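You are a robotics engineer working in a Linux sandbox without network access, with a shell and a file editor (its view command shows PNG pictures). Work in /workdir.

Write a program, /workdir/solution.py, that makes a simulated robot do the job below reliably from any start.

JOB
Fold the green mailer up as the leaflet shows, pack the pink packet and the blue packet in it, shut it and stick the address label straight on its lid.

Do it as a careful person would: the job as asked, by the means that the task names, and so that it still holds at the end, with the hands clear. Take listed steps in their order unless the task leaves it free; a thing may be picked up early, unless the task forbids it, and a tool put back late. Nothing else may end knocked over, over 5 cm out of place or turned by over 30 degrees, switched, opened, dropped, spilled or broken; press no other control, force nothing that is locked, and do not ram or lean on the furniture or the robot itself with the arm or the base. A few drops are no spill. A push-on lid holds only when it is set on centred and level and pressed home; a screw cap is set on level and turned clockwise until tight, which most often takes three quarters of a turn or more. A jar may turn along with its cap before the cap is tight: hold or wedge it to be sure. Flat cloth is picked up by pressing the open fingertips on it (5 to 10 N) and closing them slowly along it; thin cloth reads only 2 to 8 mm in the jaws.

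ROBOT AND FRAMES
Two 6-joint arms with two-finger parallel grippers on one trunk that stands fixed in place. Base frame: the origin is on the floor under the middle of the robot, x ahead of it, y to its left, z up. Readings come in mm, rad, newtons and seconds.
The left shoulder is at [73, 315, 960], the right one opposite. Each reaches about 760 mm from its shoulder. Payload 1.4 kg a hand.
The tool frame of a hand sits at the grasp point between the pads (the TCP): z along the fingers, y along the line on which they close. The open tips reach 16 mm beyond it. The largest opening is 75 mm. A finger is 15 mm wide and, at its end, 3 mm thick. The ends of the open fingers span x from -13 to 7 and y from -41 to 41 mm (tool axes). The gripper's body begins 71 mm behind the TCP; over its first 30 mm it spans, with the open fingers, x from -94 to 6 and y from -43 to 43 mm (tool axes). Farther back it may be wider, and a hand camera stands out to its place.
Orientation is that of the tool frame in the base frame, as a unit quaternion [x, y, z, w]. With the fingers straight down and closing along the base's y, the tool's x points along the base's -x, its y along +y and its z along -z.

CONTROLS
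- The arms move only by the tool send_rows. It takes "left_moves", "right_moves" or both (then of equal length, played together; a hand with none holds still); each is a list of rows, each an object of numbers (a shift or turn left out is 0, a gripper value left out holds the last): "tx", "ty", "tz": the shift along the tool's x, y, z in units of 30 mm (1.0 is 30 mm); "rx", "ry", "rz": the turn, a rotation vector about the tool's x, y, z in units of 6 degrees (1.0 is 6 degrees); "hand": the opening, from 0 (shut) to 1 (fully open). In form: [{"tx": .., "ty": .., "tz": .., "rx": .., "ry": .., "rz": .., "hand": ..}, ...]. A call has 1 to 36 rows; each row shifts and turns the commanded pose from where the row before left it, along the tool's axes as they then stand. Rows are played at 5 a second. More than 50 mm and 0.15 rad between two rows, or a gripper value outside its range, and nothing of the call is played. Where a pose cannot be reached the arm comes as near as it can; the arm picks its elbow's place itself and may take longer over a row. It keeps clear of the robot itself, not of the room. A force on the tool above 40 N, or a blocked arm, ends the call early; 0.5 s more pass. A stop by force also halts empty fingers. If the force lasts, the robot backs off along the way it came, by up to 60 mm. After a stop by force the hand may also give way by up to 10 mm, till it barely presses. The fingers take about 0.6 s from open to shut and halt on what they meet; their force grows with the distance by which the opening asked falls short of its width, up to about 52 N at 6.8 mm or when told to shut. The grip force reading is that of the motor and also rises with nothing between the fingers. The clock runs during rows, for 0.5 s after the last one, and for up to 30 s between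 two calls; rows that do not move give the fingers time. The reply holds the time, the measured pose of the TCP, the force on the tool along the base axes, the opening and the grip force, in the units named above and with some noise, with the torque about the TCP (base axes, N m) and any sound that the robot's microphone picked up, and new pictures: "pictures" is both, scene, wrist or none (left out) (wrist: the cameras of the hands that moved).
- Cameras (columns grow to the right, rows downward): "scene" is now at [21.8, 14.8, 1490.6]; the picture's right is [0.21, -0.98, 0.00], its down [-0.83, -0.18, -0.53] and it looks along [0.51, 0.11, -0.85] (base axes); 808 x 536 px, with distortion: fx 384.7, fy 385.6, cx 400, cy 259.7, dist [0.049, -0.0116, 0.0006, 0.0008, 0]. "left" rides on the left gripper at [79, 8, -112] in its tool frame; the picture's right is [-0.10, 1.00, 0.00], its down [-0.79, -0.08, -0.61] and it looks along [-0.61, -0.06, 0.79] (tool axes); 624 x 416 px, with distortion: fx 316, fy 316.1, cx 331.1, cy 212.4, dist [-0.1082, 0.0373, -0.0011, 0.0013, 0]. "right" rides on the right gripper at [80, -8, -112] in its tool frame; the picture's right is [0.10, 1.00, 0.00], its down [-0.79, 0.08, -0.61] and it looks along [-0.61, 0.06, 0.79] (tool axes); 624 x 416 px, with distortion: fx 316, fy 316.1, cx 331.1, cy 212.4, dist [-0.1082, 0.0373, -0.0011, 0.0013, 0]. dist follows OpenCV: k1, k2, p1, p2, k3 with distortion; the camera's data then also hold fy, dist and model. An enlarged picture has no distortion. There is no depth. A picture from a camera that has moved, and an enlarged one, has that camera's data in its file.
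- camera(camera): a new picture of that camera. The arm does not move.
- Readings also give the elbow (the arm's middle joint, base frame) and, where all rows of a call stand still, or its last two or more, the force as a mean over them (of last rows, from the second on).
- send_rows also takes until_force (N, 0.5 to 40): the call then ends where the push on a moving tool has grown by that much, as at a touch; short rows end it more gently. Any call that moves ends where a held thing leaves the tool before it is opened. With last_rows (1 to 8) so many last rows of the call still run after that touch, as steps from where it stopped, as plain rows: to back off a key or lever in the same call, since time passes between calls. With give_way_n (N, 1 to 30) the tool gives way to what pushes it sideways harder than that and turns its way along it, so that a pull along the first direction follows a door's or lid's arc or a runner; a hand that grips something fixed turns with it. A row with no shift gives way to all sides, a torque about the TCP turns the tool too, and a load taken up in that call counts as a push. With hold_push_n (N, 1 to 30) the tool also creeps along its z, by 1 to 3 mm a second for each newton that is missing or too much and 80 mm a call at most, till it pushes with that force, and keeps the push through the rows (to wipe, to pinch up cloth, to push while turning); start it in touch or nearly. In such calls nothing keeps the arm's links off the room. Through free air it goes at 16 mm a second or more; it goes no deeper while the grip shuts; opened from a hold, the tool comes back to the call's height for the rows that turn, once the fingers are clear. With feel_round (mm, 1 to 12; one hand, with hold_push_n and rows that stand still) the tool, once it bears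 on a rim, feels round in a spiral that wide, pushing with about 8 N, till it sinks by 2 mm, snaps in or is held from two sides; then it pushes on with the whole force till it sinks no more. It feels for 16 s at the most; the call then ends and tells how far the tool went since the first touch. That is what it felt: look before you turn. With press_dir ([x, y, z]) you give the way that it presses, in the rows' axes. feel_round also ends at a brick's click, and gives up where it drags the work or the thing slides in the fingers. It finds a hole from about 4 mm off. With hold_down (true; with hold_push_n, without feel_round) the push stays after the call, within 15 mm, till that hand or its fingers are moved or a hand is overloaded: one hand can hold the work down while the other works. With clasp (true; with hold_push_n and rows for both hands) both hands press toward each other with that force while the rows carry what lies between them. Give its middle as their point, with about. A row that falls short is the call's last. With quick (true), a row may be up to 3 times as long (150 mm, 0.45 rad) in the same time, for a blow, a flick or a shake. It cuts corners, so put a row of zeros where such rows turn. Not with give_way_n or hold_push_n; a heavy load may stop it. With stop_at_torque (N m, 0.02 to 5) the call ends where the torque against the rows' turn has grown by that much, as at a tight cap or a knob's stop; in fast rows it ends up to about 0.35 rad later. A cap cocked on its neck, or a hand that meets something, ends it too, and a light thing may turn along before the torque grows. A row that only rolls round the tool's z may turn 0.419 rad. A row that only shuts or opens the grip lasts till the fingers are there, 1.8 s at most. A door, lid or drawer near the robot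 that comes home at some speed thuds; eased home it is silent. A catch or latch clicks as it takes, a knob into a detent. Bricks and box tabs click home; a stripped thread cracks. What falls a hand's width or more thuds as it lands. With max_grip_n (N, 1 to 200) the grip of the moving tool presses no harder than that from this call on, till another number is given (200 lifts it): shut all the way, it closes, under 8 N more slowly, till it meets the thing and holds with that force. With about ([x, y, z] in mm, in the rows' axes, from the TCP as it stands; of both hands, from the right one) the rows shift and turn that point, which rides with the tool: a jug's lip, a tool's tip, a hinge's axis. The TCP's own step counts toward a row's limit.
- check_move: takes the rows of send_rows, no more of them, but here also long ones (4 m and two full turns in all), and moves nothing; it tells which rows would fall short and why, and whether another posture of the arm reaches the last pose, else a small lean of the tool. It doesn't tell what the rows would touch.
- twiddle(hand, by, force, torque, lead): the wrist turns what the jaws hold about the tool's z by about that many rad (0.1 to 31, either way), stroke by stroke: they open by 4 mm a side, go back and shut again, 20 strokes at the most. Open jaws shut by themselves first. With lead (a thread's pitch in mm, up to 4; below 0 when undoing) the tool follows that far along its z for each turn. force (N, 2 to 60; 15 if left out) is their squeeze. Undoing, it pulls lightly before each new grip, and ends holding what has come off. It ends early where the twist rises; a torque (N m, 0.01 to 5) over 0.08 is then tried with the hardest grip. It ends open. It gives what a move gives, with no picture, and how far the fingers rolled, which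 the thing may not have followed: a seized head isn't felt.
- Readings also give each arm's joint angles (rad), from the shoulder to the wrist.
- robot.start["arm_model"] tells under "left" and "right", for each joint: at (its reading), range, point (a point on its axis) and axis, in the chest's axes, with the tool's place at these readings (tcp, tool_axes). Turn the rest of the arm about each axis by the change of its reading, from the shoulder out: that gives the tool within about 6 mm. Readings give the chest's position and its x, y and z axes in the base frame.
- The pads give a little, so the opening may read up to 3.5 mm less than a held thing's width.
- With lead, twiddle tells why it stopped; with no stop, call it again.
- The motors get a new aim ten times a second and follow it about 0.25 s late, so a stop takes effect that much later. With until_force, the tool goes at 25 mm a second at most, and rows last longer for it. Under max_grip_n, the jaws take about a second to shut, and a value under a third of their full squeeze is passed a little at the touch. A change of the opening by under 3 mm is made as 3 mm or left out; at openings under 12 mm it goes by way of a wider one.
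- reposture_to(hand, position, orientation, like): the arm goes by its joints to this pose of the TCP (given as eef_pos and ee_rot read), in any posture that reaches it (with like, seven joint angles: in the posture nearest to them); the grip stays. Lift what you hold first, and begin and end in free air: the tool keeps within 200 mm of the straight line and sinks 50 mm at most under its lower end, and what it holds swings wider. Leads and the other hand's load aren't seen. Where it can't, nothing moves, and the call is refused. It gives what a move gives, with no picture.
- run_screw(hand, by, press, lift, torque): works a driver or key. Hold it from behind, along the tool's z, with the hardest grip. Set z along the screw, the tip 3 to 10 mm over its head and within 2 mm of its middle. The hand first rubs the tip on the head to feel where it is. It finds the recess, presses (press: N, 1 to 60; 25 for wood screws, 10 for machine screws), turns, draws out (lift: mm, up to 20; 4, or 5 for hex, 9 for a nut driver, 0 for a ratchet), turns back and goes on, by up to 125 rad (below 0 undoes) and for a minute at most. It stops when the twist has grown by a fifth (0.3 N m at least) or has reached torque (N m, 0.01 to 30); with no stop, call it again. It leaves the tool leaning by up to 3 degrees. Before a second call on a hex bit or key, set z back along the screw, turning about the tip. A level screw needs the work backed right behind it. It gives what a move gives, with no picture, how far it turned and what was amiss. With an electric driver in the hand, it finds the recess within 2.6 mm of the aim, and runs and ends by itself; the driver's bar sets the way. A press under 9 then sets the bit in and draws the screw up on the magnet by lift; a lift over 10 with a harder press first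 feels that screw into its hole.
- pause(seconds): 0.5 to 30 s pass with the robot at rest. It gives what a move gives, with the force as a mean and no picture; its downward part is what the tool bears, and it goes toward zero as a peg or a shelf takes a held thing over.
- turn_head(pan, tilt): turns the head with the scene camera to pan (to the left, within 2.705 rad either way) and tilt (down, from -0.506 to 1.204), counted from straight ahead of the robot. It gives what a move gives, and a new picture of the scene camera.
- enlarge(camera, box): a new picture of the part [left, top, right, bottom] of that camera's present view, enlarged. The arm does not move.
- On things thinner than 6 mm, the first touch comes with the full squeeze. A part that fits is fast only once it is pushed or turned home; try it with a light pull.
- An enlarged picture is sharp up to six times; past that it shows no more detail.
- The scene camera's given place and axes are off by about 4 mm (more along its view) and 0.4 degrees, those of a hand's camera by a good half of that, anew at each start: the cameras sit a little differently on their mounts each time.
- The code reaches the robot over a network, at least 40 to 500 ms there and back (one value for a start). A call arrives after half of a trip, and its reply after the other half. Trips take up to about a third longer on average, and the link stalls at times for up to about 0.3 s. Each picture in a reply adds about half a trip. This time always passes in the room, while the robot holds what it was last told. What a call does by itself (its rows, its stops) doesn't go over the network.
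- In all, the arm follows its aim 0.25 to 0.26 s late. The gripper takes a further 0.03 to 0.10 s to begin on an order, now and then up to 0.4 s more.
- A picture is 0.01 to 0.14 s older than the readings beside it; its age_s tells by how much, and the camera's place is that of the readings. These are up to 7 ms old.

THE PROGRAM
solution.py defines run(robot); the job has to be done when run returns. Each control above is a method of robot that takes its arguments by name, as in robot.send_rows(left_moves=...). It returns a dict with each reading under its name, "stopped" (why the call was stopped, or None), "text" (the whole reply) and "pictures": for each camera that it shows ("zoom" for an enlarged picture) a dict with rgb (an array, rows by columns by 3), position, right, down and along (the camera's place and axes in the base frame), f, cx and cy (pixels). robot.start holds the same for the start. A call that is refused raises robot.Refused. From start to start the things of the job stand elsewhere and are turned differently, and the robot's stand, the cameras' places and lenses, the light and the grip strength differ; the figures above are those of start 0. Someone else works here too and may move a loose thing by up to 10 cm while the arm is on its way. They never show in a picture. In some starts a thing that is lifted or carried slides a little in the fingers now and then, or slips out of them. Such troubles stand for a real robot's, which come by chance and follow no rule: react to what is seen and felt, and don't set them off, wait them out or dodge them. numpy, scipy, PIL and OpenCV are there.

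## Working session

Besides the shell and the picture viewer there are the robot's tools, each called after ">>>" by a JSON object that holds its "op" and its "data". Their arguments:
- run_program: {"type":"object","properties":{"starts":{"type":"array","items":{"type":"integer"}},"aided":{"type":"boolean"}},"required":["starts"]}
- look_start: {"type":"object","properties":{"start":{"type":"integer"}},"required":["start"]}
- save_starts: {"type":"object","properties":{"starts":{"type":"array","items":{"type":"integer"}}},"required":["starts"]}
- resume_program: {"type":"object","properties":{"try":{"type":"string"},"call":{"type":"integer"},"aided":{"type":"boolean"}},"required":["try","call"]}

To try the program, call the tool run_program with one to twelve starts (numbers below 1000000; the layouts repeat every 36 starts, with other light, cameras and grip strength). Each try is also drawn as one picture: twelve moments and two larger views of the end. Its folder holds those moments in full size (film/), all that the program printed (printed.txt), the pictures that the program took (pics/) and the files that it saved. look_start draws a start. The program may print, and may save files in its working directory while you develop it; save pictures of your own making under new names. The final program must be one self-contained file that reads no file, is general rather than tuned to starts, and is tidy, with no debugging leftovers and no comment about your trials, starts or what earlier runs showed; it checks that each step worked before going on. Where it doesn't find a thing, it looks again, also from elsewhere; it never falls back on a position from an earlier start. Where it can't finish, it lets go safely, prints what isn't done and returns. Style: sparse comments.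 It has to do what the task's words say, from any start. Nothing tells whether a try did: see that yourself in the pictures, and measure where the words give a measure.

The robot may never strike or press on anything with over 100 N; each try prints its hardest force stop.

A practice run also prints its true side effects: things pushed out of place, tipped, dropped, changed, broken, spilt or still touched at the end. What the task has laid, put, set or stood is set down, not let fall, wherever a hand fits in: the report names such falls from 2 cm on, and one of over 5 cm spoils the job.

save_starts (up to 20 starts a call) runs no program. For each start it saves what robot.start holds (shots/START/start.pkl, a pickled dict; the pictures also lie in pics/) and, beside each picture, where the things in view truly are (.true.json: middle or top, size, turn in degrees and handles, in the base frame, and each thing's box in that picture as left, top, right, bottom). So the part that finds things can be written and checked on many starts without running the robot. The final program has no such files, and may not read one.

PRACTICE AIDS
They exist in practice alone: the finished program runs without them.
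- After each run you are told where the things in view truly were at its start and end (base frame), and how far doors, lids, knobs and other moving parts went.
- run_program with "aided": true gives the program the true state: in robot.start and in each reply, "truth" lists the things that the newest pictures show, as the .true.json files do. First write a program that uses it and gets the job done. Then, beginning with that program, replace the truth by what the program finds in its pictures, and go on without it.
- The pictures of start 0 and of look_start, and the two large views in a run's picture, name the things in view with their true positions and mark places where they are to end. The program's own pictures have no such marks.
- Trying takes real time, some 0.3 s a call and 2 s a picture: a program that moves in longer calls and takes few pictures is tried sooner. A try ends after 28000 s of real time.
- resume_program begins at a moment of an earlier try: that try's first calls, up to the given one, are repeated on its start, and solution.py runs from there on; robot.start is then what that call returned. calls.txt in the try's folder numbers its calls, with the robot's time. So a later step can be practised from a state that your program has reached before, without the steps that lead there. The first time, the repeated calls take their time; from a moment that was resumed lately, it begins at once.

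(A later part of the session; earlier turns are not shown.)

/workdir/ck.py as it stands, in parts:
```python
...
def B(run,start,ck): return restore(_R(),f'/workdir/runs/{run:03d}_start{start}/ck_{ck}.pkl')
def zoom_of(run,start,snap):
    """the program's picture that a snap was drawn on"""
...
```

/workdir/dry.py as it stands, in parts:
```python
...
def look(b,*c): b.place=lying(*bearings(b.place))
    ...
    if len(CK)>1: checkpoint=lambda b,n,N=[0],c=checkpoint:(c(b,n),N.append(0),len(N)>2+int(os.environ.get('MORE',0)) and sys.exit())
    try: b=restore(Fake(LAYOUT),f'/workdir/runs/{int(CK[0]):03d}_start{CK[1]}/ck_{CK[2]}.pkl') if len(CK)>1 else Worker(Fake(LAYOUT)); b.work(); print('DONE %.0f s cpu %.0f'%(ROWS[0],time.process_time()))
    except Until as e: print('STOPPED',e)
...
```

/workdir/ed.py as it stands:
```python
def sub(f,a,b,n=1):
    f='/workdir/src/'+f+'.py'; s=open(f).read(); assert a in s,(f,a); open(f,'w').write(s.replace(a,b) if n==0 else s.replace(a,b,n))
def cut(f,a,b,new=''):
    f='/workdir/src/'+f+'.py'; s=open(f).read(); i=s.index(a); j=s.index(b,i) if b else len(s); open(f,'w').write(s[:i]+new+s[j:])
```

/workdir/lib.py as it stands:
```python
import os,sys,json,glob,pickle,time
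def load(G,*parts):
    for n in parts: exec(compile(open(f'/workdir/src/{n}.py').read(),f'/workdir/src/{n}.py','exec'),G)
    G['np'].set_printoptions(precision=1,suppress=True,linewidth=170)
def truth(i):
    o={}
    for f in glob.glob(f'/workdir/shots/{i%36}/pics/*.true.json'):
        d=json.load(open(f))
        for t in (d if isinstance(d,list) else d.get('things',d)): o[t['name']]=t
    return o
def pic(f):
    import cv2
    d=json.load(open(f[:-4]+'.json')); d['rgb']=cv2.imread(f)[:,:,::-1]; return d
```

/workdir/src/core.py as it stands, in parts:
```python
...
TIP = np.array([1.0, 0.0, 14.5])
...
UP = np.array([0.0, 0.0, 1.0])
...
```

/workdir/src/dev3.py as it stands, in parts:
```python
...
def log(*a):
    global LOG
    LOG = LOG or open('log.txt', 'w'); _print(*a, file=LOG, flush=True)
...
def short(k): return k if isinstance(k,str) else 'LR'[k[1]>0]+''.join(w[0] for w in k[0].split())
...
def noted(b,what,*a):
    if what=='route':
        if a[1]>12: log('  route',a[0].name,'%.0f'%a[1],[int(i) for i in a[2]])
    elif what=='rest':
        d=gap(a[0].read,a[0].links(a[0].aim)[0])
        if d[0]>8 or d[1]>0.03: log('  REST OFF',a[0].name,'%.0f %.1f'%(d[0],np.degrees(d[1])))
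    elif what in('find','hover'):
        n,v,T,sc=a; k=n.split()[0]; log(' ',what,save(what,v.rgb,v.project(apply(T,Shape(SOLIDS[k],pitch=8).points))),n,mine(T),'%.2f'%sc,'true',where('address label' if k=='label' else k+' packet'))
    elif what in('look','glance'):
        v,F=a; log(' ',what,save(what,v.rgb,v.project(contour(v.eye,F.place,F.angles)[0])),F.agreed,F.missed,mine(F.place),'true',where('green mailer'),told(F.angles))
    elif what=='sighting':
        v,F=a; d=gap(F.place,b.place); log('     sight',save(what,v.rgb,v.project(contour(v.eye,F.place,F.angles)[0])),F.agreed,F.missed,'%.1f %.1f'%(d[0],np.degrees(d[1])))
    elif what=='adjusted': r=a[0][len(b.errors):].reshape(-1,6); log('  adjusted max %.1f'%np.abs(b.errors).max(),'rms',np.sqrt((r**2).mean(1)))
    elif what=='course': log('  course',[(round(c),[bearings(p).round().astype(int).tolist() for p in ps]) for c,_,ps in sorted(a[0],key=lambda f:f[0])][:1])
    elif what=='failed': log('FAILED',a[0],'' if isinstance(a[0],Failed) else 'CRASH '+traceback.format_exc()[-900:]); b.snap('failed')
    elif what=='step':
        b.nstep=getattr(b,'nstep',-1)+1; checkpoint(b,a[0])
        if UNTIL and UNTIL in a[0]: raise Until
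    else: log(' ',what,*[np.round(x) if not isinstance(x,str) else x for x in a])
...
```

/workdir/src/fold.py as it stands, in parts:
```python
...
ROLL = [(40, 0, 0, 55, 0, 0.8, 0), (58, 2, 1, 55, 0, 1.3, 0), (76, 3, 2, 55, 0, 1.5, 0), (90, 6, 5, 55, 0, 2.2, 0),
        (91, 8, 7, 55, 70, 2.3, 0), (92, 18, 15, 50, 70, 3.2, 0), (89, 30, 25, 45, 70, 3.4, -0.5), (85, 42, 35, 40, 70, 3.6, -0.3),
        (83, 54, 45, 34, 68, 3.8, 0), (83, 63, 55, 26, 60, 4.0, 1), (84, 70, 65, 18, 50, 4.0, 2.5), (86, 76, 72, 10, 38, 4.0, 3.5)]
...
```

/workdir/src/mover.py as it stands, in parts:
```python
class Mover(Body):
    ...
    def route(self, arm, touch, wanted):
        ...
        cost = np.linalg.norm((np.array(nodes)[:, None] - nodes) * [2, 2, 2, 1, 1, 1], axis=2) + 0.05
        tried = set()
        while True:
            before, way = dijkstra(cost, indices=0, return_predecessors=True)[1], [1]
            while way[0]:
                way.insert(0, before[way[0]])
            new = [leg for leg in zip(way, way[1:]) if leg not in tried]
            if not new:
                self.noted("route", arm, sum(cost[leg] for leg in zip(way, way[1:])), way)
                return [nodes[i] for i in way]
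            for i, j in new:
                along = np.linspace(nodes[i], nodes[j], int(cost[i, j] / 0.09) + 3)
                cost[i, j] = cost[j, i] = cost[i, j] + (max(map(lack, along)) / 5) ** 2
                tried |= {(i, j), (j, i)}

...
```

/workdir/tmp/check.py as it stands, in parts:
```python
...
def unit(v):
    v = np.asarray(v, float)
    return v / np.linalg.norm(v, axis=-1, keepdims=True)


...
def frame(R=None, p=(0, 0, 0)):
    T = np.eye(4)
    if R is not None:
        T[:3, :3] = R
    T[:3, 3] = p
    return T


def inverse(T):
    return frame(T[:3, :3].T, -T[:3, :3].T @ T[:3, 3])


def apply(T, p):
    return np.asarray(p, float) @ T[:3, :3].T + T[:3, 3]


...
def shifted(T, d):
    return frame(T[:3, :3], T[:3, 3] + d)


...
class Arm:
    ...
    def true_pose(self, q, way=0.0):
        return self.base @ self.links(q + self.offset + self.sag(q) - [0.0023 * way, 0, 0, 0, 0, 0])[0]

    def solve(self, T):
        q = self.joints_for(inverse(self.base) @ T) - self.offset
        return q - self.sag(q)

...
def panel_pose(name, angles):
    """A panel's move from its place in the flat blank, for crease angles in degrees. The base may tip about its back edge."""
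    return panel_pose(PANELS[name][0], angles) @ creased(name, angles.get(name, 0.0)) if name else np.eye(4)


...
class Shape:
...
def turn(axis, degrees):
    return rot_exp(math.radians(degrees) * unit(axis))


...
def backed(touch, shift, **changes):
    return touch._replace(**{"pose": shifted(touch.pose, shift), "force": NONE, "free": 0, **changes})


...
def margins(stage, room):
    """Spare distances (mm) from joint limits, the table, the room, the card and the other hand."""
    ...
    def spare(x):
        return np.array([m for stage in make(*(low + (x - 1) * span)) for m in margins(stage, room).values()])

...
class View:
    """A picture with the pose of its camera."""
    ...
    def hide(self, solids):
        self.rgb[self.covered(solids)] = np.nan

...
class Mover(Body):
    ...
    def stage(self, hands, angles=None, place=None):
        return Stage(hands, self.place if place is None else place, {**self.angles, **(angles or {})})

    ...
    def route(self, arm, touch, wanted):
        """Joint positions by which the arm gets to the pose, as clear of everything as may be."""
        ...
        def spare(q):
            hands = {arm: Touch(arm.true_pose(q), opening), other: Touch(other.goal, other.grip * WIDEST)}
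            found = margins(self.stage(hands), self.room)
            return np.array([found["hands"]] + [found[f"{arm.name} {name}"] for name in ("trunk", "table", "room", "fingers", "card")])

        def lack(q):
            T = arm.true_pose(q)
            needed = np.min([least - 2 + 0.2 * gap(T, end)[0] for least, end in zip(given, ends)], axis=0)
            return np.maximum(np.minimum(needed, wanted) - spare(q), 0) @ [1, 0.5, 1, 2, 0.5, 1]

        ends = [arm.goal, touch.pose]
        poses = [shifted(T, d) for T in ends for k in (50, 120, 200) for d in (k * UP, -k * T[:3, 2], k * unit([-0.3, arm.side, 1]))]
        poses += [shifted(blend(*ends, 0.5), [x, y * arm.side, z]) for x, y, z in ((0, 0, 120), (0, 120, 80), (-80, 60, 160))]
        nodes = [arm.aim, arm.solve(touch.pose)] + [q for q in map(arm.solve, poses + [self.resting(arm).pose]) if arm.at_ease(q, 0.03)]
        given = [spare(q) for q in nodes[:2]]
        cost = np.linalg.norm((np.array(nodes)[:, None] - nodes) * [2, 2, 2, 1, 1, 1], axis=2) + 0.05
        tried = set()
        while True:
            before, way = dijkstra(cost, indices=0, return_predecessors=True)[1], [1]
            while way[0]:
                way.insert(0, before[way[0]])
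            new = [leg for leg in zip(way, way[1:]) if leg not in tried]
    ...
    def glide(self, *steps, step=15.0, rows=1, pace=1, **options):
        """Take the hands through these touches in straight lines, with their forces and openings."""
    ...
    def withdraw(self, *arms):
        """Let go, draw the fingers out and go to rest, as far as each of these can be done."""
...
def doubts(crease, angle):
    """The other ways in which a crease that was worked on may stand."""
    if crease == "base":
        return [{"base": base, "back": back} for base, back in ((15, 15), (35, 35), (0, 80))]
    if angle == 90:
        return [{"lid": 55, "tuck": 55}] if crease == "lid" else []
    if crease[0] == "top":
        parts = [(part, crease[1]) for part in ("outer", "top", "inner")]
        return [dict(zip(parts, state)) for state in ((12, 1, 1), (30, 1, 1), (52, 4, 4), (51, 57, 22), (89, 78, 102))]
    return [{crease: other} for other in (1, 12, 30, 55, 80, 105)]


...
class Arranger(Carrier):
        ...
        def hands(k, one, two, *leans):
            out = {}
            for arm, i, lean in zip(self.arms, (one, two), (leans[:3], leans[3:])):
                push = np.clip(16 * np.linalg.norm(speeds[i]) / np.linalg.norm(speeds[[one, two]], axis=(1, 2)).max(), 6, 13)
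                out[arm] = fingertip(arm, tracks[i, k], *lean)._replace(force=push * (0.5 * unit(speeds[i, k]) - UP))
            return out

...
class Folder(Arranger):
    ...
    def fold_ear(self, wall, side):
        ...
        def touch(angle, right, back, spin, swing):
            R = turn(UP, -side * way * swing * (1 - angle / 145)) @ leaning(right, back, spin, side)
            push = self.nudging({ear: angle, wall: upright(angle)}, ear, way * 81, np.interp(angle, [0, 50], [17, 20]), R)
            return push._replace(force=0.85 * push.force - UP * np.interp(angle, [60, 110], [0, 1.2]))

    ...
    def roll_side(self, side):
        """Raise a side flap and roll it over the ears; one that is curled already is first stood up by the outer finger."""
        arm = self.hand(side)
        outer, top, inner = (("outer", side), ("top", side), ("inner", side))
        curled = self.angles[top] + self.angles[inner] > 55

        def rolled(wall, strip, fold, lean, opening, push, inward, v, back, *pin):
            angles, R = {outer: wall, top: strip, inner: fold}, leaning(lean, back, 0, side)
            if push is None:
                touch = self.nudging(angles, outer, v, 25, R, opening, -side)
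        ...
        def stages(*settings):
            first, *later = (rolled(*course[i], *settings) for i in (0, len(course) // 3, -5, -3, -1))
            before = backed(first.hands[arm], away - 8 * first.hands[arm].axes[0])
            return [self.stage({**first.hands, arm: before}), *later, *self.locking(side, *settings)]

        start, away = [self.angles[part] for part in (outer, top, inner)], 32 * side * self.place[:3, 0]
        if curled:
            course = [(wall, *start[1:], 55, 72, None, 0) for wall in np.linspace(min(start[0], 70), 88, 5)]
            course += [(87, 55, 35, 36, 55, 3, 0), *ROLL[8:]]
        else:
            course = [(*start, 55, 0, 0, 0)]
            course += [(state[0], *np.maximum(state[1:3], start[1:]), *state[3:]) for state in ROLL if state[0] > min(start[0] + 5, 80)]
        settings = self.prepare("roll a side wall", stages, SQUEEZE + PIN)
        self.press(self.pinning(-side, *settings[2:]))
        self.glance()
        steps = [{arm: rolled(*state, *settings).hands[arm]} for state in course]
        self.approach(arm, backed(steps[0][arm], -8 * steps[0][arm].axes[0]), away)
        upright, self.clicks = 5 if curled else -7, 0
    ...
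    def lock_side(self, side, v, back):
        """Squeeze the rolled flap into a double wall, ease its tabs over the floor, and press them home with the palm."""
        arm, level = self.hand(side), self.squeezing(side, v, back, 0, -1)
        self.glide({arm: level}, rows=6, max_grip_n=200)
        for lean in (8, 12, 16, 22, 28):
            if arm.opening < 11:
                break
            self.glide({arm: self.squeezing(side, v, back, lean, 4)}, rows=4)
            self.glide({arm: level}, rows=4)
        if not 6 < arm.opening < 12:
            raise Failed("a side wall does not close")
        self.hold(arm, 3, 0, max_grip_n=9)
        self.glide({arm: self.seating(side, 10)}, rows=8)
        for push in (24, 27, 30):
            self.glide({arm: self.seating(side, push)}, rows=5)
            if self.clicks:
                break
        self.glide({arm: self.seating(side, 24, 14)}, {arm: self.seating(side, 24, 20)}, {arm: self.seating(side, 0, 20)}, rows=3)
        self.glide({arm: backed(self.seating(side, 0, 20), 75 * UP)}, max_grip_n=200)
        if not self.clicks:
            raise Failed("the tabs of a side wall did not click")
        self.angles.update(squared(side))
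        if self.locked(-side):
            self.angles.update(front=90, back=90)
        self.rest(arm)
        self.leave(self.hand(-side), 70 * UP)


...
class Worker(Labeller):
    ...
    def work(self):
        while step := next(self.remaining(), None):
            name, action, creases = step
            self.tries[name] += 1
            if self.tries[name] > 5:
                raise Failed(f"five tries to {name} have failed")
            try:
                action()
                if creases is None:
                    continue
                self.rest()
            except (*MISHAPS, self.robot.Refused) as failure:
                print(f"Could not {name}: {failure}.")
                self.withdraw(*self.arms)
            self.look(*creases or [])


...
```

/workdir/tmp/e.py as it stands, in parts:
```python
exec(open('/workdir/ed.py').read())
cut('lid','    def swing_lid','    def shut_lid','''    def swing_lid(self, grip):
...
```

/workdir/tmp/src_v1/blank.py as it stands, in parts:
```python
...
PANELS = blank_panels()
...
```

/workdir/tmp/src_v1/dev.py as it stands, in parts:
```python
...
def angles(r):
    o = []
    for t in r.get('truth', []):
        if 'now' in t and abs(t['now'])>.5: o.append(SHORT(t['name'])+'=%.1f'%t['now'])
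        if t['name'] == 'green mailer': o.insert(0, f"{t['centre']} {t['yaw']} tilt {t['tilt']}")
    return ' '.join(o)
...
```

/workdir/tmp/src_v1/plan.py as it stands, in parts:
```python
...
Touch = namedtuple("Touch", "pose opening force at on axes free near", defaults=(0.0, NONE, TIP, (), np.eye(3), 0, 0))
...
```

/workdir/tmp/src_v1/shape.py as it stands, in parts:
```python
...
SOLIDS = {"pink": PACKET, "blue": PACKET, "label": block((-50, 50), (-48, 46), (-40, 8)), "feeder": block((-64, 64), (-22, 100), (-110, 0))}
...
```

```bash
cd /workdir && sed -n 170,200p src/sight.py; cat > tmp/r1.py <<'E'
exec(open('/workdir/ck.py').read())
b=B(103,394,8); a7=B(103,394,7)
b.angles=dict(a7.angles); b.place=frame(turn(UP,-104),[381,25,740])
print({short(k):round(v) for k,v in b.angles.items() if v})
class Got(Exception): pass
b.prepare=lambda *a,**k:[54,-27,-22,15,31,19,-10,61]
def press(hands):
    (arm,t),=hands.items(); arm.aim=arm.q=arm.solve(t.pose)
b.press=press; b.glance=lambda:None
def approach(arm,touch,away):
    t=backed(touch,away); way=b.route(arm,t,24)
    for p,q in zip(way,way[1:]):
        print('leg')
        for x in np.linspace(p,q,14):
            m=margins(b.stage({arm:Touch(arm.true_pose(x),0)}),b.room); print(apply(inverse(b.place)@arm.true_pose(x),TIP).round(), round(m['right fingers']), round(m['right card']), round(m['right room']), round(m['right table']))
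    print(apply(inverse(b.place)@touch.pose,TIP))
    raise Got
b.approach=approach
try: b.fold_ear('back',1)
except Got: pass
print(apply(panel_pose(('wing',1),b.angles),np.c_[PANELS['wing',1][3],np.zeros(len(PANELS['wing',1][3]))]).round())
print(apply(panel_pose(('back ear',1),b.angles),np.c_[PANELS['back ear',1][3],np.zeros(len(PANELS['back ear',1][3]))]).round())
E
python3 tmp/r1.py
```

```text
        points, normals, panels = contour(view.eye, place, angles)
        if not len(points):
            return Fit(place, angles, np.diag(prior), 0, 0, math.inf)
        offsets, pixel = view.edges(points, normals, reach)
        hinges = [(np.cross(place[:3, :3] @ axis, points - apply(place, point)) * normals).sum(1)
                  for point, axis in (crease_line(name, angles) for name in loose)]
        slopes = np.c_[normals, np.cross(points - middle, normals), np.reshape(hinges, (-1, len(points))).T * hangs[panels]]
        found, step = np.isfinite(offsets), np.zeros(len(prior))
        slopes, wanted = slopes[found] / pixel[found, None], offsets[found] / pixel[found]
        for _ in range(5):
            weighted = slopes.T / (1 + ((wanted - slopes @ step) * 4 / reach) ** 2)
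            information = weighted @ slopes + np.diag(prior)
            step = np.linalg.solve(information, weighted @ wanted - prior * total)
        total += step
        place = nudge(step, middle) @ place
        angles.update({name: angles[name] + math.degrees(change) for name, change in zip(loose, step[6:])})
    seen, close = np.isfinite(view.sample(points[None])[0, :, 0]), np.abs(offsets) < 0.62 * reach * pixel
    stray = (view.green & ~view.covered(card_solids(place, angles))).sum() * view.pixel_size(points).mean() ** 2 / 100
    return Fit(place, angles, information, (seen & close).sum(), (seen & ~close).sum(), stray)


def reshaped(mask, how, cells):
    return cv2.morphologyEx(np.uint8(mask), how, cv2.getStructuringElement(cv2.MORPH_ELLIPSE, (cells, cells))) > 0


def packet_clues(colour):
    return [(lambda rgb: 3 * (tint(rgb, colour) > 0), [PACKET])]


def grey(rgb, wood):
    """The brightness of what has no colour, relative to the table's."""
{'front': 81, 'back': 82, 'lid': -29, 'Rfe': -36, 'Rbe': -44, 'Lfe': 82, 'Lbe': 86}
  route right 15 [0, 8, 2, 1]
leg
[455.  20. 299.] 586 290 103 344
[438.  40. 285.] 495 273 84 328
[418.  59. 272.] 473 258 94 311
[396.  77. 259.] 444 247 101 295
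[371.  93. 247.] 423 225 117 279
[345. 107. 237.] 351 214 133 264
[317. 119. 228.] 275 198 140 251
[288. 127. 221.] 238 190 127 239
[259. 133. 215.] 236 173 115 229
[230. 136. 211.] 206 147 103 222
[201. 136. 210.] 171 145 91 217
[174. 133. 210.] 121 123 85 214
[148. 127. 212.] 106 126 80 214
[124. 118. 215.] 109 128 74 210
leg
[124. 118. 215.] 109 128 74 210
[123. 121. 203.] 91 118 79 198
[121. 124. 191.] 74 109 78 186
[120. 126. 179.] 56 101 72 174
[119. 128. 167.] 40 93 65 162
[119. 129. 155.] 25 86 57 150
[118. 129. 143.] 6 79 62 138
[118. 129. 131.] -7 73 51 126
[119. 128. 120.] -9 68 40 115
[119. 127. 108.] -10 63 34 103
[120. 126.  97.] -10 58 25 92
[121. 123.  86.] -13 55 21 81
[123. 121.  76.] -7 52 19 70
[124. 118.  65.] 4 46 19 60
leg
[124. 118.  65.] 4 46 19 60
[124. 118.  61.] 4 45 19 56
[124. 118.  58.] 6 42 19 53
[124. 119.  54.] 10 41 18 49
[124. 119.  50.] 11 40 14 45
[124. 119.  46.] 11 38 11 41
[124. 119.  42.] 3 35 8 37
[124. 119.  38.] 1 33 8 33
[124. 119.  35.] 0 31 8 30
[124. 119.  31.] -1 28 8 26
[124. 119.  27.] -1 24 8 22
[124. 119.  23.] -2 22 8 18
[124. 118.  19.] -1 19 8 14
[124. 118.  15.] -1 16 8 10
[102.8  97.2  18.1]
[[ 77.  71.  65.]
 [ 94.  75.  70.]
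 [104.  79.  76.]
 [117.  88.  87.]
 [131. 101. 104.]
 [131. 124. 134.]
 [ 77. 135. 148.]]
[[ 84.  61.   5.]
 [121.  95.  -0.]
 [123.  98.   2.]
 [123. 104.  41.]
 [106.  89.  57.]
 [ 84.  69.  62.]]
```

```bash
cd /workdir && for s in 385 393; do echo "#### $s"; sed -n '/BREAK before/,/heard/p' runs/103_start$s/log.txt | cut -c1-200; done; sed -n '/== 15/,$p' runs/103_start382/log.txt | grep -v miss | cut -c1-200;  grep -l "route.* [3-9][0-9] " runs/10[0-3]_start*/log.txt runs/09[56]_start*/log.txt | while read f; do awk -v f=$f '/^==/{s=$0} /route/{ if ($3>=30) print f, substr(s,1,32), $0}' $f; done
```

```text
#### 385
FAILED BREAK before squeeze 
* s059 failed [435, 30, 741] -94 Lbe=84 Lfe=84 Ri=48 Rt=98 back=86 open [0.0, 38.4]
  look s060 448 3 [434, 28, 740] -95 true [435, 30, 741] -94 Lfe=84(90) Ri=23 Rt=57
== 12 lock the right side | call 407 t 871.8 real 1836 cpu 47
  plan roll a side wall [19, -25, 20, 35, 0, 89] {}
  glance s061 348 5 [434, 27, 740] -95 true [435, 30, 741] -94 Lbe=84 Lfe=84(90) Rbe=84(88) Rfe=86(90) Ri=23(28) Ro=51 back=86 lid=-30
     r miss [-2.6 -0.5  0.8] F [0.8 0.1 0. ] extra [-0.4] read [ 1.1  1.8 -1.4]
     r miss [-0.3 -0.1  0.9] F [1.6 0.2 0. ] extra [-0.4] read [2.4 0.7 0.7]
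     r miss [0.6 0.5 1.1] F [2.4 0.2 0. ] extra [-0.3] read [ 2.2  1.7 -0.2]
     r miss [-1.4 -0.8  0.5] F [3.2 0.3 0. ] extra [-0.6] read [ 1.7  0.5 -0.2]
     r miss [-11.7   7.1   5.6] F [ 3. -0.  0.] extra [-1.6  0.6] read [ 0.1  0.7 -0.8]
     r miss [-7.4  4.4  7.2] F [ 3. -0.  0.] extra [-2.6  1. ] read [-1.2  0.2 -2.7]
     r miss [-7.2  4.8  7.1] F [ 3. -0.  0.] extra [-3.   1.5] read [-0.3  0.6 -0.6]
     r miss [-0.6 -4.6  7.1] F [ 3.8  0.  -0. ] extra [-3.   0.2] read [-1.  -0.7 -1.3]
     r miss [-2.8 -1.4  7.5] F [ 3.8  0.  -0. ] extra [-3.  -0.5] read [-0.5 -0.8 -1.2]
     r miss [-3.4 -0.9  7.4] F [ 3.8  0.  -0. ] extra [-3. -1.] read [-0.2 -1.5 -1.2]
     r miss [-3.3 -0.3  6.8] F [ 3.8  0.  -0. ] extra [-3.  -1.4] read [ 0.  -1.3 -0.5]
     r miss [-3.4  0.7  6.4] F [ 3.8  0.  -0. ] extra [-3.  -1.5] read [ 0.2 -0.6  0.4]
     r miss [-3.9  0.9  7.5] F [ 3.8  0.  -0. ] extra [-3.  -1.6] read [ 0.2 -1.7  0. ]
     r miss [ 5.9 -2.2  5.4] F [ 3.6  0.9 -0. ] extra [ 0.7 -0.3] read [4.8 1.9 2.6]
     r miss [ 5.8 -2.7  4.8] F [ 3.6  0.9 -0. ] extra [ 1.3 -0.8] read [ 4.9 -1.8 -1.4]
     r miss [ 5.3 -3.3  6.2] F [ 3.6  0.9 -0. ] extra [ 1.8 -1.5] read [ 5.4 -0.2 -0. ]
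     r miss [13.1 -0.3  5.7] F [ 2.4  1.9 -0. ] extra [ 3.  -1.4] read [5.9 3.7 2.4]
     r miss [13.1 -0.5  5.8] F [ 2.4  1.9 -0. ] extra [ 3.  -1.4] read [6.4 2.1 0.7]
!! 912.8 stopped in row 1 (right hand): the held thing left the tool; the commanded pose is now the measured one
     r miss [10.7 -1.9  6.2] F [ 2.4  1.9 -0. ] extra [ 3.  -1.8] read [ 8.4  0.2 -0.2]
     r miss [-11.3  -3.1   8.5] F [1.2 2.1 0. ] extra [ 1.7 -2.6] read [ 2.8 -0.8  1.1]
     r miss [-11.2  -2.5   8.2] F [1.2 2.1 0. ] extra [ 0.3 -3. ] read [ 1.8 -1.  -0.5]
     r miss [-9.4 -1.   7.2] F [1.2 2.1 0. ] extra [-0.8 -3. ] read [-0.5 -0.7 -0.2]
     r miss [-9.4 -0.8  7.2] F [1.2 2.1 0. ] extra [-1.9 -3. ] read [ 0.2 -0.5 -0.1]
     r miss [-3.6 -2.8  7.1] F [1.2 2.1 0. ] extra [-2.3 -3. ] read [-0.1  0.9  2.7]
     r miss [ 0.6 -2.9  5.4] F [1.2 2.1 0. ] extra [-2.2 -3. ] read [ 1.3 -1.  -0.3]
  shut 154.0 [-2.  1. 23.]
  lean 8 118.0 [-1.  1. 25.] [4. 7. 2.]
  level 90.0 [-4.  1. 25.]
!! 930.2 heard: click, click
#### 393
FAILED BREAK before squeeze 
* s071 failed [387, 174, 741] -76 Lbe=83 Lfe=82 Ri=44 Rt=99 back=86 open [0.0, 38.2]
FF 941.3 27 [-4.  2. 27.] 4 [2. 3. 0.] ['withdraw', 'leave']
  look s072 421 14 [392, 170, 740] -76 true [387, 174, 741] -76 Lbe=83 Lfe=82 back=86 lid=-33
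== 14 lock the right side | call 470 t 954.6 real 1987 cpu 84
  plan roll a side wall [19, -25, 20, 35, 0, 89] {}
FF 962.8 27 [-3.  2. 27.] 1 [ 0.  1. -1.] ['roll_side', 'press']
  glance s073 353 17 [391, 170, 740] -76 true [387, 174, 741] -76 Lbe=83 Lfe=82(87) Rbe=84 Rfe=86(63) Ro=51 back=86 lid=-33
FF 971.0 27 [-2.  2. 27.] 2 [-1. -1.  1.] ['approach', 'settle']
     r miss [0.7 3.8 1.8] F [ 0.8  0.1 -0. ] extra [0.1] read [ 0.4 -0.4 -0.6]
     r miss [-1.2  4.6  2.4] F [ 1.6  0.2 -0. ] extra [-0.1] read [ 1.1 -0.1 -0.5]
     r miss [-0.6  5.1  2.1] F [ 2.3  0.2 -0. ] extra [-0.2] read [1.8 0.7 0.1]
     r miss [-1.5  4.8  2. ] F [ 3.1  0.3 -0. ] extra [-0.5] read [ 3.5 -0.   0.9]
     r miss [-13.1   7.5   5. ] F [ 3. -0. -0.] extra [-1.7  0.6] read [ 0.2  0.4 -0.6]
     r miss [-10.4   4.8   8.2] F [ 3. -0. -0.] extra [-3.   0.9] read [-0.4 -0.1 -2.3]
     r miss [-10.8   3.9   9.1] F [ 3. -0. -0.] extra [-3.  1.] read [-1.7  1.  -0.5]
     r miss [-3.1 -3.6  8.2] F [3.8 0.  0. ] extra [-3.  0.] read [ 0.1 -1.2 -3.4]
     r miss [-3.6 -3.2  8.2] F [3.8 0.  0. ] extra [-3.  -0.9] read [-1.2 -1.7 -0.6]
     r miss [-3.9 -1.4  8.2] F [3.8 0.  0. ] extra [-3.  -1.5] read [ 0.5 -1.7 -0.9]
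     r miss [-4.1  0.3  6.7] F [3.8 0.  0. ] extra [-3.  -1.7] read [-0.4 -1.1 -2.6]
     r miss [-4.   0.2  6.7] F [3.8 0.  0. ] extra [-3.  -1.9] read [ 0.5 -2.1 -1.8]
     r miss [-3.5  2.2  6. ] F [3.8 0.  0. ] extra [-3.  -1.6] read [-0.9 -2.3 -2.7]
     r miss [ 4.7 -1.2  4.6] F [3.6 0.9 0. ] extra [ 0.5 -0.1] read [4.8 2.4 3.3]
     r miss [ 4.3 -3.2  4.7] F [3.6 0.9 0. ] extra [ 1.  -0.7] read [ 3.4  0.3 -0.6]
     r miss [ 3.7 -3.6  4.9] F [3.6 0.9 0. ] extra [ 1.3 -1.4] read [ 4.6 -0.8 -0.9]
     r miss [13.7  2.   4.7] F [2.4 1.9 0. ] extra [ 2.9 -0.8] read [4.8 4.2 5. ]
FF 989.2 27 [-2.  3. 27.] 8 [-4. -0.  6.] ['roll_side', 'guide']
     r miss [13.5  1.9  4.7] F [2.4 1.9 0. ] extra [ 3.  -0.2] read [5.4 3.5 4.3]
     r miss [12.6  1.5  4.2] F [2.4 1.9 0. ] extra [3.  0.3] read [6.1 2.7 2.6]
     r miss [-14.8  -4.3   7.7] F [ 1.2  2.1 -0. ] extra [ 1.3 -0.7] read [1.4 1.6 1. ]
     r miss [-14.3  -4.5   8.9] F [ 1.2  2.1 -0. ] extra [-0.4 -1.7] read [-0.4  1.7  2.2]
     r miss [-7.9 -6.9  9.4] F [ 1.2  2.1 -0. ] extra [-1.3 -3. ] read [-0.1  0.1  0.3]
     r miss [-6.8 -7.2  8.1] F [ 1.2  2.1 -0. ] extra [-2.1 -3. ] read [-0.2 -0.3  1.7]
     r miss [ 2.8 -5.7  5.9] F [ 1.2  2.1 -0. ] extra [-1.7 -3. ] read [ 1.1 -2.8 -2.9]
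     r miss [ 2.7 -5.7  5.5] F [ 1.2  2.1 -0. ] extra [-1.4 -3. ] read [ 0.4 -0.6 -1. ]
  shut 185.0 [-3.  3. 26.]
  lean 8 139.0 [-3.  4. 26.] [ 1. -0.  2.]
  level 132.0 [-2.  4. 26.]
  lean 12 122.0 [-2.  3. 26.] [ 2.  9. -1.]
  level 86.0 [-2.  1. 26.]
!! 1006.4 heard: click, click
== 15 lock the left side | call 561 t 1250.0 real 2649 cpu 83
  plan roll a side wall [19, -25, 20, 35, 0, 90] {}
  glance s084 325 25 [400, -44, 740] -100 true [397, -44, 741] -100 Lbe=85 Lfe=86(90) Lo=51 lid=-36
FAILED the card does not follow the hand 
* s085 failed [397, -44, 741] -100 Lbe=101 Lfe=103 Li=129 Lo=82 Lt=-8 open [43.5, 0.0]
  look s086 386 30 [400, -45, 740] -100 true [397, -44, 741] -100 Li=76(35) Lo=51(44) Lt=12(60)
== 16 lock the left side | call 607 t 1319.2 real 2794 cpu 84
  plan roll a side wall [19, -25, 20, 35, 0, 90] {}
  glance s087 283 29 [401, -43, 740] -100 true [397, -44, 741] -100 Lfe=88(94) Lo=51(45) lid=-36
  shut 571.0 [-1.  0. 22.]
  lean 8 571.0 [-2. -1. 22.] [ 1. -2. -1.]
  level 571.0 [-1. -0. 21.]
  lean 12 568.0 [-2. -1. 23.] [-1.  0. -1.]
  level 568.0 [-0. -0. 22.]
  lean 16 568.0 [-1. -2. 22.] [ 0. -1. -2.]
  level 568.0 [-1.  0. 21.]
  lean 22 565.0 [-1. -2. 23.] [ 0. -1. -2.]
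  level 565.0 [-1. -1. 21.]
  lean 28 563.0 [-0. -3. 22.] [0. 1. 2.]
  level 563.0 [-1. -1. 22.]
FAILED a side wall does not close 
* s088 failed [403, -44, 744] -103 tilt 2 Lfe=132 Li=117 Lo=77 Lt=-3 open [56.3, 0.0]
!! 1396.2 stopped in row 2 (right hand): the force on the tool passed its limit at 43 N (the readings are from after the stop); the commanded pose is now the measured one
  look s089 403 13 [404, -56, 740] -102 true [401, -55, 741] -103 Li=68(43) Lo=43(38) Lt=8(36)
== 17 lock the left side | call 665 t 1408.6 real 3061 cpu 85
  plan roll a side wall [19, -25, 20, 35, 0, 90] {}
  glance s090 318 21 [405, -54, 740] -103 true [401, -55, 741] -103 Lbe=87 Lfe=87(93) Lo=43 lid=-36
  shut 629.0 [-0. -1. 22.]
  lean 8 629.0 [-1. -1. 24.] [-1. -0. -0.]
  level 629.0 [ 0. -1. 24.]
  lean 12 629.0 [-1. -1. 24.] [-4.  2.  1.]
  level 629.0 [-1. -0. 22.]
  lean 16 629.0 [-0. -2. 23.] [-1.  1.  2.]
  level 629.0 [-1. -1. 22.]
  lean 22 629.0 [-1. -2. 24.] [3. 0. 2.]
  level 629.0 [-2. -1. 23.]
  lean 28 629.0 [-1. -2. 22.] [-3.  4.  3.]
  level 629.0 [-0. -1. 22.]
FAILED a side wall does not close 
* s091 failed [403, -55, 741] -104 Lbe=99 Lfe=101 Li=105 Lo=60 Lt=13 open [62.9, 0.0]
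  look s092 379 12 [406, -56, 740] -103 true [403, -55, 741] -104 Li=76(62) Lt=13(30)
== 18 lock the left side | call 718 t 1494.2 real 3280 cpu 87
  plan roll a side wall [19, -25, 20, 35, 0, 90] {}
  glance s093 294 17 [406, -54, 740] -104 true [403, -55, 741] -104 Lfe=88(92) Lo=51 lid=-36
  shut 629.0 [-1. -1. 22.]
  lean 8 629.0 [-2. -1. 23.] [-0. -0. -0.]
  level 629.0 [-2. -1. 23.]
  lean 12 629.0 [-1. -2. 23.] [-1.  1.  1.]
  level 629.0 [-1.  1. 23.]
  lean 16 629.0 [-2. -1. 24.] [ 2. -0.  0.]
  level 629.0 [-1. -0. 22.]
  lean 22 629.0 [-1. -1. 23.] [-3.  3.  3.]
  level 629.0 [-1. -1. 23.]
  lean 28 629.0 [-2. -1. 23.] [-1.  4.  2.]
  level 629.0 [-1. -2. 22.]
FAILED a side wall does not close 
* s094 failed [405, -54, 741] -105 Lbe=99 Lfe=102 Li=105 Lo=60 Lt=13 open [62.9, 0.0]
  look s095 374 17 [408, -55, 740] -104 true [405, -54, 741] -105 Li=76(71) Lt=13(20)
GAVE UP five tries to lock the left side have failed
runs/100_start111/log.txt == 13 lock the left side | call    route left 54 [0, 13, 2, 1]
runs/100_start111/log.txt == 21 tuck the lid in | call 664   route left 34 [0, 7, 1]
runs/100_start111/log.txt == 21 tuck the lid in | call 664   route left 46 [0, 6, 1]
runs/100_start126/log.txt == 25 take the label | call 900    route right 31 [0, 10, 1]
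runs/100_start128/log.txt == 25 stick the label on | call    route right 65 [0, 4, 12, 1]
runs/100_start138/log.txt == 13 lock the left side | call    route left 47 [0, 13, 2, 1]
runs/102_start362/log.txt == 15 lock the left side | call    route left 38 [0, 1]
runs/102_start388/log.txt == 16 pack the blue packet | cal   route left 70 [0, 5, 1]
runs/103_start362/log.txt == 13 lock the left side | call    route left 40 [0, 1]
runs/103_start364/log.txt == 4 raise the back wall | call    route left 34 [0, 1]
runs/103_start364/log.txt == 7 fold the left front ear | c   route left 34 [0, 1]
runs/095_start57/log.txt == 19 pack the pink packet | cal   route left 48 [0, 2, 6, 1]
runs/095_start59/log.txt == 14 lock the left side | call    route left 38 [0, 1]
runs/095_start64/log.txt == 13 lock the left side | call    route left 58 [0, 2, 1]
runs/095_start64/log.txt == 16 pack the blue packet | cal   route left 72 [0, 8, 5, 1]
runs/096_start74/log.txt == 15 lock the left side | call    route left 41 [0, 1]
```

```bash
cd /workdir && cat > tmp/p.py <<'E'
exec(open('/workdir/ed.py').read())
sub('mover','''            return np.maximum(np.minimum(needed, wanted) - spare(q), 0) @ [1, 0.5, 1, 2, 0.5, 1]''',
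'''            return [1, 2] @ np.maximum(np.minimum(needed, [[wanted], [0]]) - spare(q), 0) @ [1, 0.5, 1, 2, 0.5, 1]''')
sub('mover','''        poses = [shifted(T, d) for T in ends for k in (50, 120, 200) for d in (k * UP, -k * T[:3, 2], k * unit([-0.3, arm.side, 1]))]
''','''        poses = [shifted(T, d) for T in ends for k in (50, 120, 200) for d in (k * UP, -k * T[:3, 2], k * unit([-0.3, arm.side, 1]))]
        poses += [shifted(T, [0, 35 * arm.side, 150]) for T in ends]
''')
sub('survey','''    return [{crease: other} for other in (1, 12, 30, 55, 80, 105)]''','''    return [{crease: other} for other in (-60, -30, 1, 12, 30, 55, 80, 105) if other > 0 or crease == "lid"]''')
sub('main','''                self.withdraw(*self.arms)
            self.look(*creases or [])''','''                self.withdraw(*self.arms)
                creases = dict.fromkeys([*(creases or []), "lid"])
            self.look(*creases)''')
sub('fold','''            course += [(87, 55, 35, 36, 55, 3, 0), *ROLL[8:]]
''','''            course += [(92, *state, None, 0) for state in ((57, 22, 45, 58), (60, 35, 30, 52), (65, 52, 15, 44), (72, 65, 8, 36))]
''')
sub('fold','''            if arm.opening < 11:
                break
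            self.glide({arm: self.squeezing''','''            if not 11 < arm.opening < 32:
                break
            self.glide({arm: self.squeezing''')
sub('fold','''one that is curled already is first stood up by the outer finger.''','''one that is curled already is held upright by the outer finger.''')
E
python3 tmp/p.py && python3 tmp/r1.py | head -64; timeout 200 python3 dry.py 103:388:15 roll | tail -5
```

```text
{'front': 81, 'back': 82, 'lid': -29, 'Rfe': -36, 'Rbe': -44, 'Lfe': 82, 'Lbe': 86}
  route right 21 [0, 10, 2, 1]
leg
[455.  20. 299.] 586 290 103 344
[440.  43. 281.] 501 270 79 323
[422.  65. 263.] 455 259 88 302
[402.  85. 246.] 428 239 107 281
[379. 103. 230.] 407 228 124 261
[355. 118. 215.] 373 200 128 241
[330. 130. 201.] 299 186 115 223
[303. 139. 190.] 247 168 103 208
[277. 145. 180.] 228 150 93 194
[250. 148. 173.] 212 124 86 183
[225. 147. 167.] 182 122 81 174
[201. 143. 164.] 143 120 79 169
[178. 136. 164.] 97 106 73 166
[158. 126. 165.] 56 113 65 160
leg
[158. 126. 165.] 56 113 65 160
[155. 127. 157.] 44 107 60 152
[152. 128. 150.] 35 101 56 145
[149. 129. 142.] 28 95 54 137
[146. 129. 134.] 22 89 53 129
[143. 129. 127.] 15 84 46 122
[140. 128. 119.] 12 79 39 114
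[137. 127. 111.] 9 74 31 106
[135. 127. 103.] 6 69 23 98
[133. 125.  96.] 4 64 23 91
[130. 124.  88.] 1 60 16 83
[128. 122.  80.] -2 56 16 75
[126. 120.  73.] 0 52 16 68
[124. 118.  65.] 4 46 19 60
leg
[124. 118.  65.] 4 46 19 60
[124. 118.  61.] 4 45 19 56
[124. 118.  58.] 6 42 19 53
[124. 119.  54.] 10 41 18 49
[124. 119.  50.] 11 40 14 45
[124. 119.  46.] 11 38 11 41
[124. 119.  42.] 3 35 8 37
[124. 119.  38.] 1 33 8 33
[124. 119.  35.] 0 31 8 30
[124. 119.  31.] -1 28 8 26
[124. 119.  27.] -1 24 8 22
[124. 119.  23.] -2 22 8 18
[124. 118.  19.] -1 19 8 14
[124. 118.  15.] -1 16 8 10
[102.8  97.2  18.1]
[[ 77.  71.  65.]
 [ 94.  75.  70.]
 [104.  79.  76.]
 [117.  88.  87.]
 [131. 101. 104.]
 [131. 124. 134.]
 [ 77. 135. 148.]]
[[ 84.  61.   5.]
 [121.  95.  -0.]
 [123.  98.   2.]
 [123. 104.  41.]
 [106.  89.  57.]
 [ 84.  69.  62.]]
  level 0.0 [ 0.  0. -2.]
  lean 28 0.0 [ 0.  0. -2.] [0. 0. 0.]
  level 0.0 [ 0.  0. -2.]
  seat 24 [-1. -1. -0.] [0. 0. 0.]
== pack the pink packet [387, -61, 740] -105 67 s cpu 7
```

View /workdir/tmp/a.png

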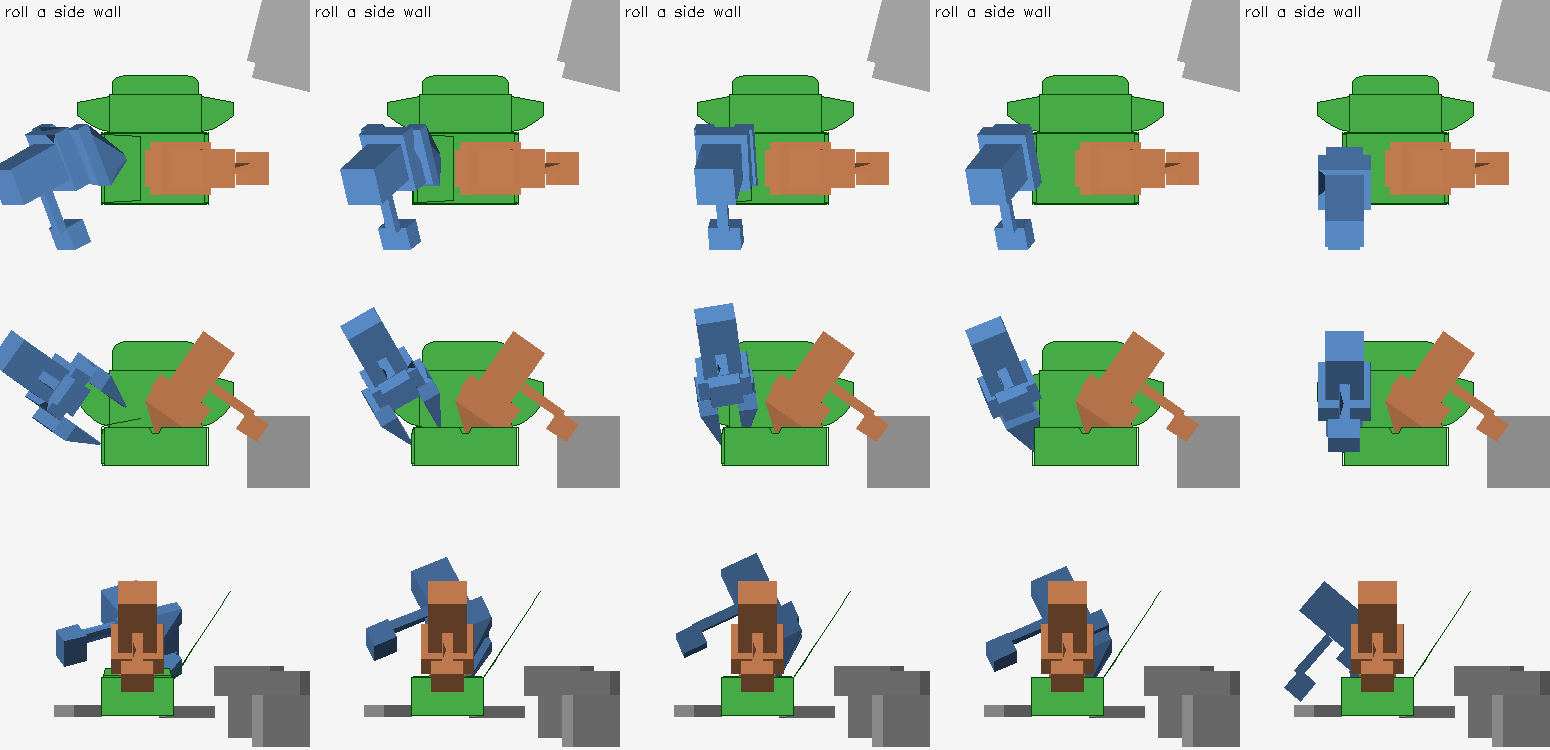

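```bash
cd /workdir && cat > tmp/p.py <<'E'
exec(open('/workdir/ed.py').read())
sub('mover','''for leg in zip(way, way[1:])), way)''','''for leg in zip(way, way[1:])), way, nodes, spare, lack)''')
sub('dev3','''        if a[1]>12: log('  route',a[0].name,'%.0f'%a[1],[int(i) for i in a[2]])''','''        if a[1]>12:
            arm,c,way,nodes,spare,lack=a; Q=[q for i,j in zip(way,way[1:]) for q in np.linspace(nodes[i],nodes[j],20)]; k=int(np.argmax([lack(q) for q in Q]))
            log('  route',arm.name,'%.0f'%c,[int(i) for i in way],'at %.2f'%(k/20),'hands,trunk,table,room,fingers,card',spare(Q[k]).round(),'ends',spare(Q[0]).round().clip(None,99),spare(Q[-1]).round().clip(None,99),[f.name for f in traceback.extract_stack()][-6:-3])''')
E
python3 tmp/p.py; for c in 103:362:13 102:388:16 100:128:25 100:111:21 103:364:4 103:364:7 95:64:16 95:64:13 95:57:19 100:126:25; do echo $c; done | xargs -P2 -I{} sh -c 'timeout 250 python3 dry.py {} 2>&1 | grep -E "route|STOP|Error" | sed "s/^/{} /"'
```

```text
102:388:16   route left 70 [0, 5, 1] at 0.70 hands,trunk,table,room,fingers,card [446. 134. 255.   6. 643. 268.] ends [99. 87. 99. 52. 99. 99.] [99. 99. 95. 15. 99. 99.] ['pack', 'carry', 'travel']
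100:128:25   route right 140 [0, 7, 1] at 0.95 hands,trunk,table,room,fingers,card [ 45.   7. 162.   8. 201. 136.] ends [17. 24. 79.  8. 36. 79.] [99. 86. 99. 99. 99. 99.] ['lay_label', 'rest', 'travel']
103:362:13   route left 34 [0, 1] at 0.65 hands,trunk,table,room,fingers,card [164. 110. 101.  10.  91.  99.] ends [99. 84. 99. 47. 99. 99.] [99. 77. 28. 13. 64. 62.] ['roll_side', 'approach', 'travel']
100:111:21   route left 38 [0, 7, 2, 1] at 1.90 hands,trunk,table,room,fingers,card [220. 288.  95.  11.  68.  30.] ends [99. 89. 99. 46. 99. 99.] [99. 99. 28. 10. 47. 18.] ['shut_lid', 'approach', 'travel']
100:111:21   route left 96 [0, 6, 1] at 0.05 hands,trunk,table,room,fingers,card [ 21. 295.  48.  -3.  64.  43.] ends [12. 99. 28.  9. 54. 29.] [99. 89. 99. 47. 99. 99.] ['work', 'rest', 'travel']
103:364:4   route left 20 [0, 1] at 0.70 hands,trunk,table,room,fingers,card [170. 134. 146.  14. 144. 106.] ends [99. 90. 99. 51. 99. 99.] [99. 99. 55. 18. 76. 82.] ['grasp', 'approach', 'travel']
103:364:7   route left 33 [0, 1] at 0.30 hands,trunk,table,room,fingers,card [ 79. 114. 139.  11. 170. 101.] ends [76. 99. 40. 11. 46. 65.] [99. 90. 99. 51. 99. 99.] ['fold_ear', 'rest', 'travel']
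95:64:16   route left 72 [0, 9, 5, 1] at 1.70 hands,trunk,table,room,fingers,card [445. 134. 255.   6. 431. 183.] ends [99. 87. 99. 50. 99. 99.] [99. 99. 95. 15. 99. 85.] ['pack', 'carry', 'travel']
100:126:25   route right 31 [0, 10, 1] at 1.75 hands,trunk,table,room,fingers,card [430.  49.  87.  11. 278. 106.] ends [99. 82. 99. 99. 99. 99.] [99. 35. 66. 21. 99. 95.] ['take_label', 'approach', 'travel']
100:126:25 STOPPED OpenCV(4.12.0) :-1: error: (-5:Bad argument) in function 'remap'
95:57:19   route left 110 [0, 2, 6, 1] at 1.30 hands,trunk,table,room,fingers,card [167. 126. 204.  59. -19.  11.] ends [99. 99. 99. 53.  4.  2.] [99. 92. 99. 44. 99. 99.] ['carry', 'rest', 'travel']
```

```bash
cd /workdir && cat > tmp/r2.py <<'E'
exec(open('/workdir/ck.py').read())
import time
b=B(103,394,9); v=View(zoom_of(103,394,58),b.sight); v.hide([apply(T, SOLIDS[name]) for name, T in b.loose.items()])
b.card_view=lambda p:v; b.noted=lambda w,v,F:print(F.agreed,F.missed,F.stray,{short(k):round(x) for k,x in F.angles.items() if x})
t=time.time(); b.look(('front ear',1),'lid'); print(time.time()-t)
E
python3 tmp/r2.py; sed -i 's/else Worker(Fake(LAYOUT)); b.work()/else Worker(Fake(LAYOUT)); exec(os.environ.get("FIX","")); b.work()/' dry.py; FIX='b.angles["lid"]=-61; b.angles["back"]=74' MORE=20 timeout 500 python3 dry.py 103:394:9 2>&1 | grep -vE "lean|level|seat|shut 0" | cut -c1-200
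```

```text
434 1 55.40010805104488 {'front': 81, 'back': 74, 'lid': -61, 'Rfe': -35, 'Rbe': 85, 'Lfe': 87, 'Lbe': 85}
0.6237103939056396
== fold the right front ear [379, 26, 740] -106 0 s cpu 0
  elsewhere fold an ear -11.0 5.0 [ 4.  3. 11.]
  plan move the box [1, 0, 0, 0, 0, 0] {}
  plan fold an ear [34, 4, -47, -28, 19, 34, 0, 90] {'right fingers': (5, 4)}
== stand the back wall up [369, 3, 740] -79 64 s cpu 14
  plan stand the back wall up [1, 25] {}
== bend the right side up [369, 3, 740] -79 80 s cpu 15
  plan tip the box [64, 3, -7] {}
== lock the right side [369, 3, 740] -79 102 s cpu 15
  elsewhere roll a side wall -23.0 9.0 [ 23. 132.  14.]
  plan move the box [1, 0, 0, 0, 0, 0] {}
  plan roll a side wall [19, -25, 20, 35, 0, 90] {}
== bend the left side up [388, 132, 740] -76 197 s cpu 19
  plan tip the box [63, 4, -6] {}
== lock the left side [388, 132, 740] -76 218 s cpu 20
  elsewhere roll a side wall -36.0 8.0 [ 26. -71. -17.]
  plan move the box [1, 0, 0, 0, 0, 0] {}
  plan roll a side wall [19, -25, 20, 35, 0, 90] {}
== pack the pink packet [391, -71, 740] -107 311 s cpu 23
  plan carry the pink packet [-1, 0, 0, 22, 15, 6, 34] {}
  set [-1. -1. -0.]
== pack the blue packet [391, -71, 740] -107 342 s cpu 24
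  plan carry the blue packet [-1, 0, 0, 19, 8, 4, 23] {}
  set [1. 1. 0.]
== crease the right wing [391, -71, 740] -107 372 s cpu 25
  plan crease a flap of the lid [6, -5, -18, 19, 34, 103, 186, 21, 21] {}
== crease the left wing [371, -5, 740] -108 411 s cpu 27
  plan crease a flap of the lid [-1, 31, 22, 19, 34, 103, 189, 29, 14] {}
== crease the tuck flap [365, 31, 740] -68 450 s cpu 28
  plan crease a flap of the lid [19, -4, 30, -6, 26, 24, 266, 35, 15] {}
== fold the right wing in [392, -4, 740] -60 489 s cpu 29
  plan flatten a wing [6, 168, 1, 10, 30, 45, 188, -3] {}
== fold the left wing in [371, 168, 740] -89 537 s cpu 31
  plan flatten a wing [43, -169, 13, 10, 20, 48, 176, 8] {}
  plan let the lid go [28, -26, 10] {}
  quick rows 33
ROW TOO LONG 22.405378012345903 0.17539187020201064
== tuck the lid in [393, -26, 740] -80 591 s cpu 33
  plan shut the lid [18, 20, -26, 52, 23, 83] {}
  home [ 0. -0.  0.] [ 0.  0. -0.]
== take the label [393, -26, 740] -80 640 s cpu 33
  plan stick the label on [-1, 13, 22, 45, 35, 3, 75] {}
Could not take the label: OpenCV(4.12.0) :-1: error: (-5:Bad argument) in function 'remap'
> Overload resolution failed:
>  - src data type = bool is not supported
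>  - Expected Ptr<cv::UMat> for argument 'src'
.
STOPPED OpenCV(4.12.0) :-1: error: (-5:Bad argument) in function 'remap'
> Overload resolution failed:
>  - src data type = bool is not supported
>  - Expected Ptr<cv::UMat> for argument 'src'
 take_label:45 approach:151 still_there:38 sample:55
```

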